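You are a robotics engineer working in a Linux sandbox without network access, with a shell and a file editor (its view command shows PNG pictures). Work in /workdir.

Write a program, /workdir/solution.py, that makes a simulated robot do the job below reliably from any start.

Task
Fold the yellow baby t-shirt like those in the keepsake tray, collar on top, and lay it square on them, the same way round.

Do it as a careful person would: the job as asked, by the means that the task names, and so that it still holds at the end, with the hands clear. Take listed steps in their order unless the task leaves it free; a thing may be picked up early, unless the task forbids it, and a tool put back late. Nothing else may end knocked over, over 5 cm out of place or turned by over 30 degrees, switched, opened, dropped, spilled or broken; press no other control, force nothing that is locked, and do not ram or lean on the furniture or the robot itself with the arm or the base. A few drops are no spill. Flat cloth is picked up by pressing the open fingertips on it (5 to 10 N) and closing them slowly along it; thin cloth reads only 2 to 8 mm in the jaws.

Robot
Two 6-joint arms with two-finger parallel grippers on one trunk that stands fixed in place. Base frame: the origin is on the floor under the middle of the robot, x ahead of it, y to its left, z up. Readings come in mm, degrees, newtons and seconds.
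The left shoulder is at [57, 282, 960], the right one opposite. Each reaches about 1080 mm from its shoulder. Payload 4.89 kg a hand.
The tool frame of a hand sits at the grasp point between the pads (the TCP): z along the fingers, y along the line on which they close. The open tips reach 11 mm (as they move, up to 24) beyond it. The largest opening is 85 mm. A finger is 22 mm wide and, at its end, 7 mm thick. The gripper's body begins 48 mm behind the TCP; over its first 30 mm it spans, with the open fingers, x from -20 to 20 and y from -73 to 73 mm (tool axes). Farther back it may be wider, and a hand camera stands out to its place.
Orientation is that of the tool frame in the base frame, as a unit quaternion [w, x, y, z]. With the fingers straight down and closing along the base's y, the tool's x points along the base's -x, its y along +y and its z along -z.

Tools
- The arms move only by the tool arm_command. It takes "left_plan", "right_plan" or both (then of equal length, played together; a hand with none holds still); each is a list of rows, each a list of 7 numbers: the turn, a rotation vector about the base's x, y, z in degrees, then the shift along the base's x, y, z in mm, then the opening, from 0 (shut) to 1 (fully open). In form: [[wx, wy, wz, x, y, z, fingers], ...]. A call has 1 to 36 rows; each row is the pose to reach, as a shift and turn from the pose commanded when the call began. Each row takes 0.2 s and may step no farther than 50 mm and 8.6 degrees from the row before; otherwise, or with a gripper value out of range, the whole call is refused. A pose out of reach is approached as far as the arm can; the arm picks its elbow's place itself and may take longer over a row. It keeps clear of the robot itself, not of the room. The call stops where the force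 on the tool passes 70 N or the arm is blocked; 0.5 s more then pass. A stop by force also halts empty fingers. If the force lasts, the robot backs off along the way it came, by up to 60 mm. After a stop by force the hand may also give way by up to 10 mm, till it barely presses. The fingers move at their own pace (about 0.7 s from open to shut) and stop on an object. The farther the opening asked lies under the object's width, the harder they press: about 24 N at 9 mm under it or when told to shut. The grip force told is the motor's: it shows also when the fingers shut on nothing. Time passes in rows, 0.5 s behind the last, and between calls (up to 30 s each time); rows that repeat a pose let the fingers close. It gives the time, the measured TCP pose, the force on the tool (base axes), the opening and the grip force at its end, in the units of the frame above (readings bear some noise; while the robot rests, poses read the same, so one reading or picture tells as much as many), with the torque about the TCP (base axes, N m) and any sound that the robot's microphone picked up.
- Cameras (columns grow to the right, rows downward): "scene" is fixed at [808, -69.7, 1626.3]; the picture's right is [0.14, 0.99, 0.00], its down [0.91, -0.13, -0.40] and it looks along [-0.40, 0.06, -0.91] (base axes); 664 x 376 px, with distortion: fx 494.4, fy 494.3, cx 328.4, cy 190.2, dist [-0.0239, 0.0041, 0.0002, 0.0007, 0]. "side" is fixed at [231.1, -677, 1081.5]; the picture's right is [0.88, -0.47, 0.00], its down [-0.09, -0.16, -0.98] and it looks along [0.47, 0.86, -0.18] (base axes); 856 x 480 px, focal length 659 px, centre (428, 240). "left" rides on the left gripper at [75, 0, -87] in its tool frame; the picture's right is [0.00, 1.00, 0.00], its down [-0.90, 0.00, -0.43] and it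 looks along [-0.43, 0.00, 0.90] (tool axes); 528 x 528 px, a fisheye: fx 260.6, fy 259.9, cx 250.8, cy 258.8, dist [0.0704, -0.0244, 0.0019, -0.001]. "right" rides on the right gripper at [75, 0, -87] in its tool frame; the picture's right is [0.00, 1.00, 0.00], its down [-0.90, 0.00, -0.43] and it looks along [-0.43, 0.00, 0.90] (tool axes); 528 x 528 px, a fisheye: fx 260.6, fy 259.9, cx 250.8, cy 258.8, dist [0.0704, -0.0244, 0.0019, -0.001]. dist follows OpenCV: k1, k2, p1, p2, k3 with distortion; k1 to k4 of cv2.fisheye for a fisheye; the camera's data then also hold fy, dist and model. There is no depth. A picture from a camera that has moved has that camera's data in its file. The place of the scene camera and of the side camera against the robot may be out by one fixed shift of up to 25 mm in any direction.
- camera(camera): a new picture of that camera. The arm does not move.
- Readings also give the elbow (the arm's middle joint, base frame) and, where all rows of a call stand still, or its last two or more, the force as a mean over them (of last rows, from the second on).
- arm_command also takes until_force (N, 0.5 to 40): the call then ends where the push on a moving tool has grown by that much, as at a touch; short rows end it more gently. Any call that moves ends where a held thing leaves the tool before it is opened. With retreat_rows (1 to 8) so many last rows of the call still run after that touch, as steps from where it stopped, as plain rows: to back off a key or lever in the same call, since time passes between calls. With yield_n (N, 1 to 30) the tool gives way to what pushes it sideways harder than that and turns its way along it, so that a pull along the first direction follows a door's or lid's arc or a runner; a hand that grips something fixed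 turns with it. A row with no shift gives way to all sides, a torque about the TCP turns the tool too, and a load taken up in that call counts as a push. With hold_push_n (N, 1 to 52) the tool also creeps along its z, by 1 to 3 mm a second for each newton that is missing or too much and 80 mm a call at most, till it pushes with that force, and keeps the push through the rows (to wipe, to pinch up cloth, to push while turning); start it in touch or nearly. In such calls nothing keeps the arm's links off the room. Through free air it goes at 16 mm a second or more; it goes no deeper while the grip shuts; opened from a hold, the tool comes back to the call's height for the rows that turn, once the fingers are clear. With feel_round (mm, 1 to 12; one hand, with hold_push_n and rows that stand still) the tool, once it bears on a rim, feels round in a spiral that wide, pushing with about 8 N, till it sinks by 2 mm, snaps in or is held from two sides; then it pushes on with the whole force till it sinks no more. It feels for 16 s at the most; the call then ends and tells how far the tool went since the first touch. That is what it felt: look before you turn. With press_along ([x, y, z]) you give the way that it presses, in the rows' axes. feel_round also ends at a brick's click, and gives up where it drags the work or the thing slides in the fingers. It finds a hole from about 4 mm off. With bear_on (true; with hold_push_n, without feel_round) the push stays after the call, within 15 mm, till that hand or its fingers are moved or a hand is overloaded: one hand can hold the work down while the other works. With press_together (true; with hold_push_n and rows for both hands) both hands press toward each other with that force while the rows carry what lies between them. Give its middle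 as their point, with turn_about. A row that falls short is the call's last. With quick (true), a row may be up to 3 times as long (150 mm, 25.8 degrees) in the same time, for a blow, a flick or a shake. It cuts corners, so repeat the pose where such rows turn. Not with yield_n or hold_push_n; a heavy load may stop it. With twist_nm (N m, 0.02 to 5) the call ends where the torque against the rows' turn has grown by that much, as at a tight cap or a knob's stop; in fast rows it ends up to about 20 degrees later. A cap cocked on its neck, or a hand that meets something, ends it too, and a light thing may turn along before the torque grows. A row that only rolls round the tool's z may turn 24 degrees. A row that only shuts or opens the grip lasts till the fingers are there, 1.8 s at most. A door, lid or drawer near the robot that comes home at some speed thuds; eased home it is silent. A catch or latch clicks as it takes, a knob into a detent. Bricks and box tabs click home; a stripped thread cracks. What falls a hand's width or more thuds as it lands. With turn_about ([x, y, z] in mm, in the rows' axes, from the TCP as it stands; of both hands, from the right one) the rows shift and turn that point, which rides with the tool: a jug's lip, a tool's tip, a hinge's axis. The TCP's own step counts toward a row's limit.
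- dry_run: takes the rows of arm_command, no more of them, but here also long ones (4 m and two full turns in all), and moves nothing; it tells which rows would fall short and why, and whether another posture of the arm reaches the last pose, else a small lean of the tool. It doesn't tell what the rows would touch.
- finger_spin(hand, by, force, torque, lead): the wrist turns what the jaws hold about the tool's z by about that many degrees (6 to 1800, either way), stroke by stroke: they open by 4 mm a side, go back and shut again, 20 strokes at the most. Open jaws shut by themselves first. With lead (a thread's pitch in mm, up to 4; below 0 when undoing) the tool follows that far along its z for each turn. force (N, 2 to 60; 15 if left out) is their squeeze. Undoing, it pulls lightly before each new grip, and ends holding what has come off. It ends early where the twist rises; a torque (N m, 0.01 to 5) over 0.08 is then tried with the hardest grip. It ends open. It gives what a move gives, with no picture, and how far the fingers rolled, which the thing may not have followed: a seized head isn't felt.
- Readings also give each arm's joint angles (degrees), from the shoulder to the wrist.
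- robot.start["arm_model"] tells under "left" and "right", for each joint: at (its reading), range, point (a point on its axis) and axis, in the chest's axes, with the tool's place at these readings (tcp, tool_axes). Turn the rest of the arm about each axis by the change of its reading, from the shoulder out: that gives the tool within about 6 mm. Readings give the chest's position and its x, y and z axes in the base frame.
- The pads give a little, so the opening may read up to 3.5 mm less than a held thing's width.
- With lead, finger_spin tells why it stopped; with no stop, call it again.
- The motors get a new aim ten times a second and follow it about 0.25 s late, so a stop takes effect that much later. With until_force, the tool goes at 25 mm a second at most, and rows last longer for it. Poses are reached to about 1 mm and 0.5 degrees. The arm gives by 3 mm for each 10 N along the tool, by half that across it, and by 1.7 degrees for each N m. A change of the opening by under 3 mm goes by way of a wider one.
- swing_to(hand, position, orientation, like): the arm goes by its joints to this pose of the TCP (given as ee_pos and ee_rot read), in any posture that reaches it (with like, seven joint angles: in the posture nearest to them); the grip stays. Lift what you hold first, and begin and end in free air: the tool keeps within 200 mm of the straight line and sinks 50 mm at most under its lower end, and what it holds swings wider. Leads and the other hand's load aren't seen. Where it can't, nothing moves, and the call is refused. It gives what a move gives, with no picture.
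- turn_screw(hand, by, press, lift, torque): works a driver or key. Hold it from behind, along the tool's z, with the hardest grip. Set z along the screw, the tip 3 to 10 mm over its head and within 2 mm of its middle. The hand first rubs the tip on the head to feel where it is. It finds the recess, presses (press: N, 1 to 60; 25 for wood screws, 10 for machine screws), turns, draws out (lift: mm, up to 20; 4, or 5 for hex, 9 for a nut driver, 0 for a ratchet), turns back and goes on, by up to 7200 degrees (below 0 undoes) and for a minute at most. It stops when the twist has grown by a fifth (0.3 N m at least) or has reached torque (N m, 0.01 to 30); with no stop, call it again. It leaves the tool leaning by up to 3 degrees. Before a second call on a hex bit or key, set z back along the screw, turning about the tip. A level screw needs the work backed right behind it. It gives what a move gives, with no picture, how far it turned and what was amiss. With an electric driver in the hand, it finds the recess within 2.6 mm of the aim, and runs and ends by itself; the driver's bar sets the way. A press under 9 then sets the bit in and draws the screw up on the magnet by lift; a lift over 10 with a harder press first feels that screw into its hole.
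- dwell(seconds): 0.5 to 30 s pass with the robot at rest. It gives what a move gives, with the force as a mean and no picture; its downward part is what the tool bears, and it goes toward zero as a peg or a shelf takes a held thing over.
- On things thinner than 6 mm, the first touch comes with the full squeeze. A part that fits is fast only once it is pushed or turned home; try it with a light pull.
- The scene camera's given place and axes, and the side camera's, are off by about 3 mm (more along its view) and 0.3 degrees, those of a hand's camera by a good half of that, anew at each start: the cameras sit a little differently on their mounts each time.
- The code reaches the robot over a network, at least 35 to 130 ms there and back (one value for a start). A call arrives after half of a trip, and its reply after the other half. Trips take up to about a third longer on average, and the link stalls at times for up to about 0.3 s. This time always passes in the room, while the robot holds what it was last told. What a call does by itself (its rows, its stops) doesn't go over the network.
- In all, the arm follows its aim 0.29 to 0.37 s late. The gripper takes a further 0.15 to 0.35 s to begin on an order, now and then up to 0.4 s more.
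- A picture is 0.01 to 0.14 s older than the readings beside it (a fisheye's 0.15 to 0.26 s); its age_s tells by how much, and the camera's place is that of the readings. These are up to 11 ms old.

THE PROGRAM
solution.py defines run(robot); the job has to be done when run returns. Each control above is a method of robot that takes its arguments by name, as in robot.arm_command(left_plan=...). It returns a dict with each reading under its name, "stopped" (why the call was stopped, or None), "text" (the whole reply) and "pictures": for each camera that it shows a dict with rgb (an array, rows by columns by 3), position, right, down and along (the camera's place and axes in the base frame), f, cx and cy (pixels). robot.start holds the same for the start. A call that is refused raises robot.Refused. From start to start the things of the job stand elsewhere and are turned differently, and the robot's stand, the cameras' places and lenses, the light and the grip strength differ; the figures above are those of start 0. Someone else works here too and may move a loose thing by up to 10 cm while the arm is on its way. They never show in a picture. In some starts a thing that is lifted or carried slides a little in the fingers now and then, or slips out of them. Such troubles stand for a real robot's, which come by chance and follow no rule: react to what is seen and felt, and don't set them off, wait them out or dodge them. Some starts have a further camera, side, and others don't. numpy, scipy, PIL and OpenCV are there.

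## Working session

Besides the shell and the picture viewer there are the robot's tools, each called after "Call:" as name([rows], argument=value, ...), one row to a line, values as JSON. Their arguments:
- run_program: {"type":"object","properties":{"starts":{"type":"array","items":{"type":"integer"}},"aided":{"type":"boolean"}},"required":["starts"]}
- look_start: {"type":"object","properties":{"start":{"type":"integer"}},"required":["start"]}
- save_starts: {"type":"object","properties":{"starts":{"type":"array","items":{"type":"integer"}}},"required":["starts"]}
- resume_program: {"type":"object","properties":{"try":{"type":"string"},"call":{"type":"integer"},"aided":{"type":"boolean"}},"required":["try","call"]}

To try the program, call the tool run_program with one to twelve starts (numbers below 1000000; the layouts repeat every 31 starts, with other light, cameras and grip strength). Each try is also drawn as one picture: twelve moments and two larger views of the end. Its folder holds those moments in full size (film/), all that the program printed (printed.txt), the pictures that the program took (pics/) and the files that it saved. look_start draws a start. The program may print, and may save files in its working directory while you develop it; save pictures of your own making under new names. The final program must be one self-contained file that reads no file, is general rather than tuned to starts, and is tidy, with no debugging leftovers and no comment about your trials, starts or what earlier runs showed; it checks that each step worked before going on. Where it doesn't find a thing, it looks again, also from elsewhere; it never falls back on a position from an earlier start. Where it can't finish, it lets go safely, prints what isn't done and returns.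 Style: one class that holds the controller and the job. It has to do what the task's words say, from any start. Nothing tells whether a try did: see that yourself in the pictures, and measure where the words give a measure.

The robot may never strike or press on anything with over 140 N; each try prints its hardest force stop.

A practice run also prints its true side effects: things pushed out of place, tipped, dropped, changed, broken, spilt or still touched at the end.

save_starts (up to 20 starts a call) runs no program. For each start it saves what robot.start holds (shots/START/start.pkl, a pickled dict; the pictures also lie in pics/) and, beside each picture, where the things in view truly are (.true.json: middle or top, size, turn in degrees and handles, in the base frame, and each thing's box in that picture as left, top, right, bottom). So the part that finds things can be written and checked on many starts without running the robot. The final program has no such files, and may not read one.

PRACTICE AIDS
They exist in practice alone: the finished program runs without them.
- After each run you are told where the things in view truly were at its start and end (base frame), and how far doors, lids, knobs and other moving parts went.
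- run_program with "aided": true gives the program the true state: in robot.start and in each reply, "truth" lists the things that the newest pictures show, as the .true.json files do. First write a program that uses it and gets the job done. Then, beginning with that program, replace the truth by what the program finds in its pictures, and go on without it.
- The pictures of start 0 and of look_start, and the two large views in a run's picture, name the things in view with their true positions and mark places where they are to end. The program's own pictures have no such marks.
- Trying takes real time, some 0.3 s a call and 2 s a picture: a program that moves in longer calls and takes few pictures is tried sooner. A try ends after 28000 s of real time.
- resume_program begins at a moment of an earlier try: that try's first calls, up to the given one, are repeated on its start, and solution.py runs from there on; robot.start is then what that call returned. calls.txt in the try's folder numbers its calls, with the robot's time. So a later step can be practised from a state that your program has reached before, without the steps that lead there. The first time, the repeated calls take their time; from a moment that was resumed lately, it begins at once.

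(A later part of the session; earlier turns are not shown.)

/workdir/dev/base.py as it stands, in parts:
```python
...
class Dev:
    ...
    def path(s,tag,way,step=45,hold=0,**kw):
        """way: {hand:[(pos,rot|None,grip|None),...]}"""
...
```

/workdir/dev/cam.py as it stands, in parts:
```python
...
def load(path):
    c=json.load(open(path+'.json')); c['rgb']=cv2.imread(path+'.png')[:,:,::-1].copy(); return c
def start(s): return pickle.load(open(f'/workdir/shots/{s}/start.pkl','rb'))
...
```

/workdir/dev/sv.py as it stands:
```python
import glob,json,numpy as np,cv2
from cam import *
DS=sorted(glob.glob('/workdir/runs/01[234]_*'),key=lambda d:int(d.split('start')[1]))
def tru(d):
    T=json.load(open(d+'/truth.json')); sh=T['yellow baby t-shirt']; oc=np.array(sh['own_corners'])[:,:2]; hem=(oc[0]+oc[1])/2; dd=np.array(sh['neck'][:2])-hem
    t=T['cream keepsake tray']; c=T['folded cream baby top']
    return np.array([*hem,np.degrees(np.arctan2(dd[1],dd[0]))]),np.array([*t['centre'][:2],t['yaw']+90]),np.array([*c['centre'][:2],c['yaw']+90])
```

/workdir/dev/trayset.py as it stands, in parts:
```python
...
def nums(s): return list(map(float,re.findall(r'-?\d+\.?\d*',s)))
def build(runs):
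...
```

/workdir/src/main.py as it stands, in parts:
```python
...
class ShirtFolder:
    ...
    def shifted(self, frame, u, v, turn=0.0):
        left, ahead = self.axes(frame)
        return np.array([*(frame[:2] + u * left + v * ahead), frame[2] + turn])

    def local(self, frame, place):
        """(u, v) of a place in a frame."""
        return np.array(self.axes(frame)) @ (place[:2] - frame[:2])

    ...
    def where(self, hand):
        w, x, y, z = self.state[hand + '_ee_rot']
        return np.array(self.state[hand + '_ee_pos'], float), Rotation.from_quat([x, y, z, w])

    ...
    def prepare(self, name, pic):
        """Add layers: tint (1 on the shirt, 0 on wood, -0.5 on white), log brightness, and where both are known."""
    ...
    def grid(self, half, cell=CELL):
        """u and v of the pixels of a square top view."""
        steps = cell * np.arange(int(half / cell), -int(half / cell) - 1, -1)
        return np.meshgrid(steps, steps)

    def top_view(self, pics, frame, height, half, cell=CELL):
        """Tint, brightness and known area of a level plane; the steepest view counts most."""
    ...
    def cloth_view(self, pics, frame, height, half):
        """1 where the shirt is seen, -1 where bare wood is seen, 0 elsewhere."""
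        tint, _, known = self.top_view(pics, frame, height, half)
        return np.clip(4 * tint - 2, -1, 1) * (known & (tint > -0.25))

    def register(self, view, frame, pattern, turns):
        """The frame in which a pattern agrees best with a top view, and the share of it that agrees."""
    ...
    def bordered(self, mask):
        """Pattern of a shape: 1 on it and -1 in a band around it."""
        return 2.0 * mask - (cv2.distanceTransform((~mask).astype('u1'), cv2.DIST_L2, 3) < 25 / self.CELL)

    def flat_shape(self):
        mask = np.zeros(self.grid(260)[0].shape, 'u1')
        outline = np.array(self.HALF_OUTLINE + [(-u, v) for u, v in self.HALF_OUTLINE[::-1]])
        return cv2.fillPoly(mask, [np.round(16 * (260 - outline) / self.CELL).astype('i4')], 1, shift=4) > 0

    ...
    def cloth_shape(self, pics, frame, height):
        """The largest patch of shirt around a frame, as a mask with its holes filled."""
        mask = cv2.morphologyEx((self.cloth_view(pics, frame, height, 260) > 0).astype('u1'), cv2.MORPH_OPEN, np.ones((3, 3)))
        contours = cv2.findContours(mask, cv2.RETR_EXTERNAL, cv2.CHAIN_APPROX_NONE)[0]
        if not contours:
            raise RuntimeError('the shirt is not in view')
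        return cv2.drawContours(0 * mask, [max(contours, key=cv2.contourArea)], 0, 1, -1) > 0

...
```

View /workdir/pics/a.png

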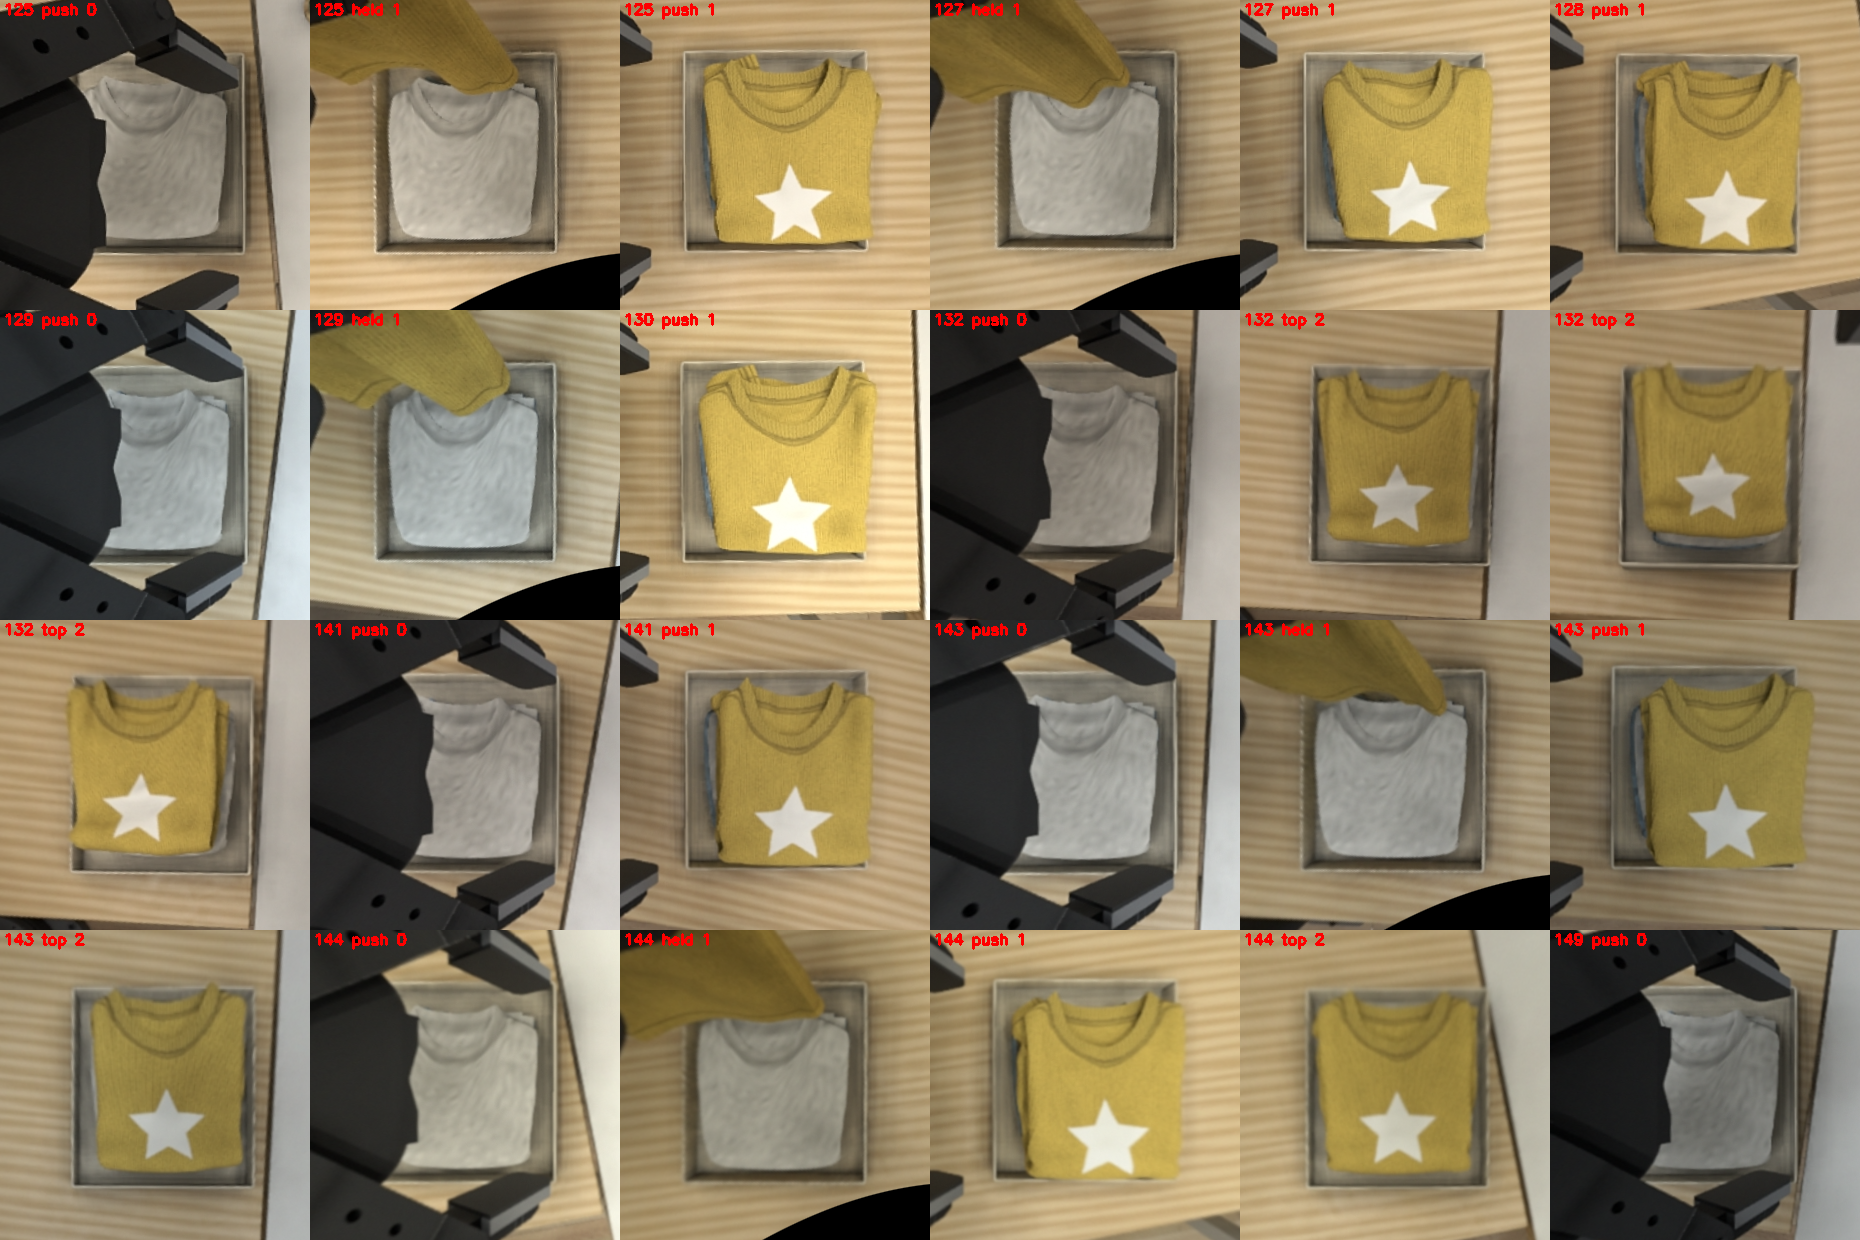

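```bash
cd /workdir/dev && grep -h "fit_tray" ../runs/015_start100/log.txt | cut -c1-150; cat > t3.py <<'EOF'
import sys,time,pickle; sys.path.insert(0,'/workdir/src')
from trayset import *
from main import ShirtFolder
from multiprocessing import Pool
class R: start=start(0)
class S2(ShirtFolder):
    def fit_tray(self,pics,frame,reach,W=0.03,G=12,K=5,neg=1.0):
        u, v = self.grid(180)
        outside = np.maximum(abs(u) - self.TRAY[0], abs(v) - self.TRAY[1])
        rim = 1.0*(abs(outside) < 2) - neg*0.5*(abs(abs(outside+1)-6) < 2)
        box = (outside < 0) - 2.0 * ((outside > 0) & (outside < 25))
        pattern=np.dstack([rim,W*box])
        for half,turns in ((180+reach,np.arange(-40,41,2)),(192,np.arange(-2,2.1,.5))):
            tint, light, known = self.top_view(pics, frame, self.RIM, half)
            ok=known&(tint<0.5)
            ridge=cv2.morphologyEx(light-0.4*tint,cv2.MORPH_TOPHAT,np.ones((K,K)))
            pale = np.clip(-12 * cv2.GaussianBlur(tint, (0, 0), 2) - 2, -1, 1)
            view=np.dstack([np.clip(G*ridge-0.5,0,1),pale])*ok[...,None]
            frame,q=self.register(view,frame,pattern,turns)
        return frame,q
D=build([18])
for d in DS:
    F,T,C=tru(d); n=int(d.split('start')[1])
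    D.append(dict(n=n,kind='surv',laid=False,guess=T+[40,-50,8],T=T,pics=[(d+'/b_left','left'),(d+'/b_right','right')],first=[d+'/a_left',d+'/a_right'],table=740,pushes=0))
def one(a):
    c,kw=a; cv2.setNumThreads(1)
    S=S2(R); S.table=c['table']
    for f,h in zip(c['first'],('left','right')): S.prepare(h,load(f))
    P=[S.prepare(h,load(f)) for f,h in c['pics']][-1:]
    t0=time.time(); g=c['guess']+[31,-23,7] if c['kind']!='surv' else c['guess']
    f,q=S.fit_tray(P,g,200 if c['kind'] in('top','surv') else 150,**kw)
    return (*S.local(c['T'],f),f[2]-c['T'][2],q,time.time()-t0)
if __name__=='__main__':
  with Pool(4) as pool:
    for kw in eval(sys.argv[1]):
        r=np.array(pool.map(one,[(c,kw) for c in D])); e=np.hypot(r[:,0],r[:,1]); print(kw,'t%.2f'%r[:,4].mean())
        for k in (('surv',False,0),('top',False,0),('top',False,1),('top',True,1),('top',True,2),('push',False,0),('push',True,1),('held',False,1)):
            m=np.array([(c['kind'],c['laid'],c['pushes'])==k for c in D]); good=m&(e<9)
            print('  ',k,m.sum(),'err mean %.1f'%e[good].mean(),'bias',r[good,:3].mean(0).round(1),'yawmax %.1f'%abs(r[good,2]).max(),'q %.2f..%.2f'%(r[good,3].min(),r[good,3].max()),'bad',[(D[i]['n'],round(e[i]),round(r[i,3],2)) for i in np.where(m&~good)[0]])
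EOF
nproc; python3 t3.py "[{}]" 2>&1 | sed 's/np.float64//g'
```

```text
[  15]   = fit_tray [[887.9, -245.2, 47.0], 200] -> [[859.5, -269.0, 35.0], 0.58] table 738.0
[ 453]   = fit_tray [[859.5, -269.0, 35.0], 200] -> [[858.4, -267.4, 35.0], 0.59] table 739.4
[ 804]   = fit_tray [[858.4, -267.4, 35.0], 200] -> [[858.4, -267.4, 35.0], 0.61] table 739.4
[ 813]   = fit_tray [[858.4, -267.4, 35.0], 110] -> [[882.5, -281.7, 47.0], 0.17] table 739.4
[ 835]   = fit_tray [[794.7, -203.7, 35.0], 200] -> [[795.9, -205.4, 35.0], 0.63] table 739.4
[1136]   = fit_tray [[795.9, -205.4, 35.0], 110] -> [[798.0, -201.4, 35.0], 0.45] table 739.4
[1218]   = fit_tray [[795.9, -205.4, 35.0], 200] -> [[795.9, -205.4, 35.0], 0.52] table 739.4
[1224]   = fit_tray [[795.9, -205.4, 35.0], 110] -> [[794.8, -189.1, 35.0], 0.19] table 739.4
[1258]   = fit_tray [[858.4, -267.4, 35.0], 200] -> [[859.3, -271.2, 35.0], 0.5] table 739.4
2
{} t0.66
   ('surv', False, 0) 31 err mean 2.4 bias [-0.7 -1.2  0. ] yawmax 0.0 q 0.30..0.58 bad []
   ('top', False, 0) 36 err mean 2.8 bias [-0.4 -2.1 -0.2] yawmax 1.5 q 0.37..0.57 bad []
   ('top', False, 1) 12 err mean 1.3 bias [-0.2  0.9 -0.6] yawmax 1.0 q 0.50..0.56 bad []
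   ('top', True, 1) 12 err mean 0.9 bias [-0.3  0.7 -0.4] yawmax 1.0 q 0.28..0.38 bad []
   ('top', True, 2) 15 err mean 4.3 bias [-2.4 -1.9 -0.5] yawmax 1.5 q 0.25..0.38 bad [(143, 10, (0.35))]
   ('push', False, 0) 12 err mean 2.2 bias [-0.6  0.2  0.5] yawmax 1.0 q 0.22..0.33 bad []
   ('push', True, 1) 12 err mean 3.7 bias [0.1 3.1 0. ] yawmax 1.0 q 0.29..0.37 bad [(143, 9, (0.31))]
   ('held', False, 1) 12 err mean 2.7 bias [ 0.2  1.5 -0.5] yawmax 1.0 q 0.23..0.37 bad []
```

```bash
cd /workdir/dev && cat > t4.py <<'EOF'
from t3 import *
def neg(a):
    c,kw=a; cv2.setNumThreads(1)
    S=S2(R); S.table=c['table']
    for f,h in zip(c['first'],('left','right')): S.prepare(h,load(f))
    P=[S.prepare(h,load(f)) for f,h in c['pics']][-1:]
    out=[]
    for u,v in ((-140,0),(140,0),(0,140),(0,-140),(-260,0)):
        f,q=S.fit_tray(P,S.shifted(c['T'],u,v),90,**kw); out.append(q)
    return out
if __name__=='__main__':
  with Pool(2) as pool:
    for kw in eval(sys.argv[1]):
        r=np.array(pool.map(neg,[(c,kw) for c in D[::2]])); print(kw,'false max',r.max(0).round(2),'mean',r.mean(0).round(2))
EOF
python3 t4.py "[{},dict(W=0.01),dict(W=0.015,G=18)]"; python3 t3.py "[dict(W=0.01),dict(W=0.015,G=18)]" 2>&1 | sed 's/np.float64//g'
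```

```text
{} false max [0.33 0.32 0.35 0.35 0.17] mean [0.19 0.24 0.24 0.24 0.12]
{'W': 0.01} false max [0.28 0.27 0.28 0.28 0.19] mean [0.17 0.2  0.2  0.21 0.11]
{'W': 0.015, 'G': 18} false max [0.31 0.31 0.34 0.34 0.24] mean [0.2  0.24 0.24 0.24 0.12]
{'W': 0.01} t0.70
   ('surv', False, 0) 31 err mean 2.5 bias [-0.8 -1.3  0. ] yawmax 0.0 q 0.28..0.50 bad []
   ('top', False, 0) 36 err mean 2.9 bias [-0.6 -2.  -0.2] yawmax 1.5 q 0.32..0.48 bad []
   ('top', False, 1) 12 err mean 1.3 bias [-0.1  0.9 -0.6] yawmax 1.0 q 0.40..0.47 bad []
   ('top', True, 1) 12 err mean 0.9 bias [-0.3  0.7 -0.2] yawmax 1.0 q 0.24..0.34 bad []
   ('top', True, 2) 15 err mean 4.4 bias [-2.4 -1.7 -0.5] yawmax 1.5 q 0.26..0.38 bad [(143, 10, (0.34))]
   ('push', False, 0) 12 err mean 2.2 bias [-0.6  0.2  0.5] yawmax 1.0 q 0.22..0.29 bad []
   ('push', True, 1) 12 err mean 3.7 bias [0.1 3.1 0. ] yawmax 1.0 q 0.24..0.33 bad [(143, 9, (0.26))]
   ('held', False, 1) 12 err mean 2.7 bias [ 0.2  1.5 -0.5] yawmax 1.0 q 0.23..0.32 bad []
{'W': 0.015, 'G': 18} t0.66
   ('surv', False, 0) 31 err mean 2.4 bias [-0.6 -1.3  0. ] yawmax 0.0 q 0.30..0.54 bad []
   ('top', False, 0) 36 err mean 2.9 bias [-0.5 -2.1 -0.2] yawmax 1.5 q 0.35..0.53 bad []
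   ('top', False, 1) 12 err mean 1.3 bias [-0.1  0.9 -0.5] yawmax 1.0 q 0.44..0.53 bad []
   ('top', True, 1) 12 err mean 0.9 bias [-0.3  0.7 -0.3] yawmax 1.0 q 0.29..0.38 bad []
   ('top', True, 2) 15 err mean 4.3 bias [-2.4 -1.7 -0.4] yawmax 1.5 q 0.29..0.41 bad [(143, 10, (0.37))]
   ('push', False, 0) 12 err mean 2.3 bias [-0.6 -0.3  0.4] yawmax 1.0 q 0.22..0.31 bad []
   ('push', True, 1) 12 err mean 3.6 bias [0.3 2.7 0. ] yawmax 1.0 q 0.28..0.36 bad [(143, 9, (0.28))]
   ('held', False, 1) 12 err mean 2.9 bias [ 0.2  1.4 -0.5] yawmax 1.0 q 0.26..0.36 bad []
```

```bash
cd /workdir/dev && cat > t5.py <<'EOF'
from t3 import *
res=[]
for c in D:
    if c['kind'] not in('surv','top') or c['laid']: continue
    S=S2(R); S.table=c['table']
    for f,h in zip(c['first'],('left','right')): S.prepare(h,load(f))
    P=[S.prepare(h,load(f)) for f,h in c['pics']][-1:]
    light=S.top_view(P,c['T'],S.STACK,90)[1]; u,v=S.grid(90); row=[]
    for s1,s2 in ((0.8,3),(1.5,4)):
        r=abs(cv2.GaussianBlur(light,(0,0),s1)-cv2.GaussianBlur(light,(0,0),s2))
        for lo,hi in ((25,65),(20,55)):
            w=(abs(u)<45)&(abs(v)>lo)&(abs(v)<hi); row.append(r[w&(v>0)].mean()/r[w&(v<0)].mean())
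    res.append(row)
res=np.array(res); print(len(res),res.min(0).round(2),np.median(res,0).round(2))
# moved check
for run in (15,18):
  for d in sorted(glob.glob(f'/workdir/runs/{run:03d}_*')):
    files=sorted(f[:-4] for f in glob.glob(d+'/pics/*.png') if not os.path.basename(f).startswith('000'))
    S=S2(R); hist=[]; out=[]; k=0
    for l in open(d+'/log.txt'):
        m=re.search(r'pic (\d+) (\w+) (\S+)',l)
        if m: hist.append(S.prepare(m.group(2),load(files[int(m.group(1))-1])))
        if '= has_moved' in l:
            a=nums(l.split('has_moved')[1]); fr=np.array(a[:3]); h=a[3]; S.table=a[-1]
            shape=S.flat_shape() if k==0 else S.cloth_shape(hist[-4:-2] if k==1 else hist[-4:-3],fr,8 if k==1 else 12); k+=1
            now,q=S.register(S.cloth_view(hist[-2:],fr,h,380),fr,S.bordered(shape),range(-15,16,5))
            out.append('%3.0f %3.0f %3.0f q%.2f'%(*S.local(fr,now),now[2]-fr[2],q))
    print(d[-3:],' | '.join(out))
EOF
python3 t5.py
```

```text
79 [0.08 0.08 0.06 0.06] [3.52 3.45 4.4  4.64]
100   2  -0   0 q0.78 |   4   2   0 q0.83 |   2   4   0 q0.77
101   2   2   0 q0.71 |   6   4   0 q0.79 |   2   2   0 q0.85
102   6  -4   0 q0.76 |   4   2   0 q0.78 |   2   2   0 q0.80
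103   2   2   0 q0.78 |   4   2   0 q0.81 |   2   2   0 q0.85
104   4  -2   0 q0.78 |   4   2   0 q0.83 |   2   4   0 q0.84
105   4  -2   0 q0.74 |   4   2   0 q0.78 |   2  -0   0 q0.85
106   6  -4   0 q0.72 |   6   2   0 q0.74 |   2  -2   0 q0.80
107   4  -2   0 q0.80 |   4   0   0 q0.84 |   4   0   0 q0.83
108   2  -0   0 q0.76 |   4   2   0 q0.80 |   4   2   0 q0.77
109   4   2   0 q0.76 |   6   2   0 q0.80 |   4   4   0 q0.80
110   4  -2   0 q0.71 |   4   2   0 q0.78 |   0   0   0 q0.84
111   6   0   0 q0.79 |   4   4   0 q0.80 |   2  -2   0 q0.85
124   4  -2   0 q0.76 |   6   2   0 q0.78 |   4   0   0 q0.86
125   2  -2   0 q0.75 |   4   2   0 q0.77 |   0   0   0 q0.82
126   4  -4   0 q0.79 |   2   2   0 q0.81 |  -0  -2   0 q0.83
127   4  -2   0 q0.75 |   6   2   0 q0.82 |   6  -0   0 q0.81
128  10  -6   0 q0.71 |   4   2   0 q0.72 |   2  -4   0 q0.84
129   4  -2   0 q0.79 |   4   2   0 q0.82 |   2  -0   0 q0.82
130   4  -2   0 q0.80 |   6   2   0 q0.83 |   4   2   0 q0.81
132   2  -2   0 q0.72 |   4   6   0 q0.78 |   4  -0   0 q0.81
141   4  -2   0 q0.74 |   4   2   0 q0.80 |   2   0   0 q0.81
143   0  -2   0 q0.72 |   4   2   0 q0.75 |   2  -2   0 q0.79
144   0   0   0 q0.77 |   4   2   0 q0.82 |  -0   2   0 q0.83
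149   2   0   0 q0.77 |   2   2   0 q0.83 |   0   2   0 q0.85
```

```bash
cd /workdir/dev && cat > t6.py <<'EOF'
from t3 import *
res=[];ims=[]
for c in D:
    if c['kind'] not in('surv','top') or c['laid']: continue
    S=S2(R); S.table=c['table']
    for f,h in zip(c['first'],('left','right')): S.prepare(h,load(f))
    P=[S.prepare(h,load(f)) for f,h in c['pics']][-1:]
    light=S.top_view(P,c['T'],S.STACK,90)[1]; u,v=S.grid(90)
    r=abs(cv2.GaussianBlur(light,(0,0),0.8)-cv2.GaussianBlur(light,(0,0),3))
    w=(abs(u)<45)&(abs(v)>20)&(abs(v)<55); q=r[w&(v>0)].mean()/r[w&(v<0)].mean(); res.append(q)
    if q<2.5: print(c['n'],c['kind'],c['pushes'],round(q,2)); ims.append(top(P[0],c['T'],c['T'][2],784,(-150,150),(-150,150),1.2)[:,:,::-1])
print(np.sort(res).round(1))
ims+=[0*ims[0]]*(-len(ims)%6); cv2.imwrite('/workdir/pics/a.png',np.vstack([np.hstack(ims[i:i+6]) for i in range(0,len(ims),6)]))
EOF
python3 t6.py
```

```text
128 top 0 0.28
4 surv 0 0.26
44 surv 0 0.08
[0.1 0.3 0.3 3.2 3.2 3.3 3.3 3.3 3.3 3.3 3.3 3.3 3.3 3.4 3.4 3.4 3.4 3.4
 3.4 3.4 3.4 3.4 3.4 3.4 3.4 3.4 3.4 3.4 3.4 3.4 3.4 3.4 3.4 3.4 3.4 3.4
 3.4 3.4 3.4 3.4 3.4 3.5 3.5 3.5 3.5 3.5 3.5 3.5 3.5 3.5 3.5 3.5 3.5 3.5
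 3.5 3.5 3.5 3.5 3.5 3.5 3.5 3.5 3.6 3.6 3.6 3.6 3.6 3.6 3.6 3.6 3.6 3.6
 3.6 3.6 3.7 3.8 3.8 3.8 3.8]
```

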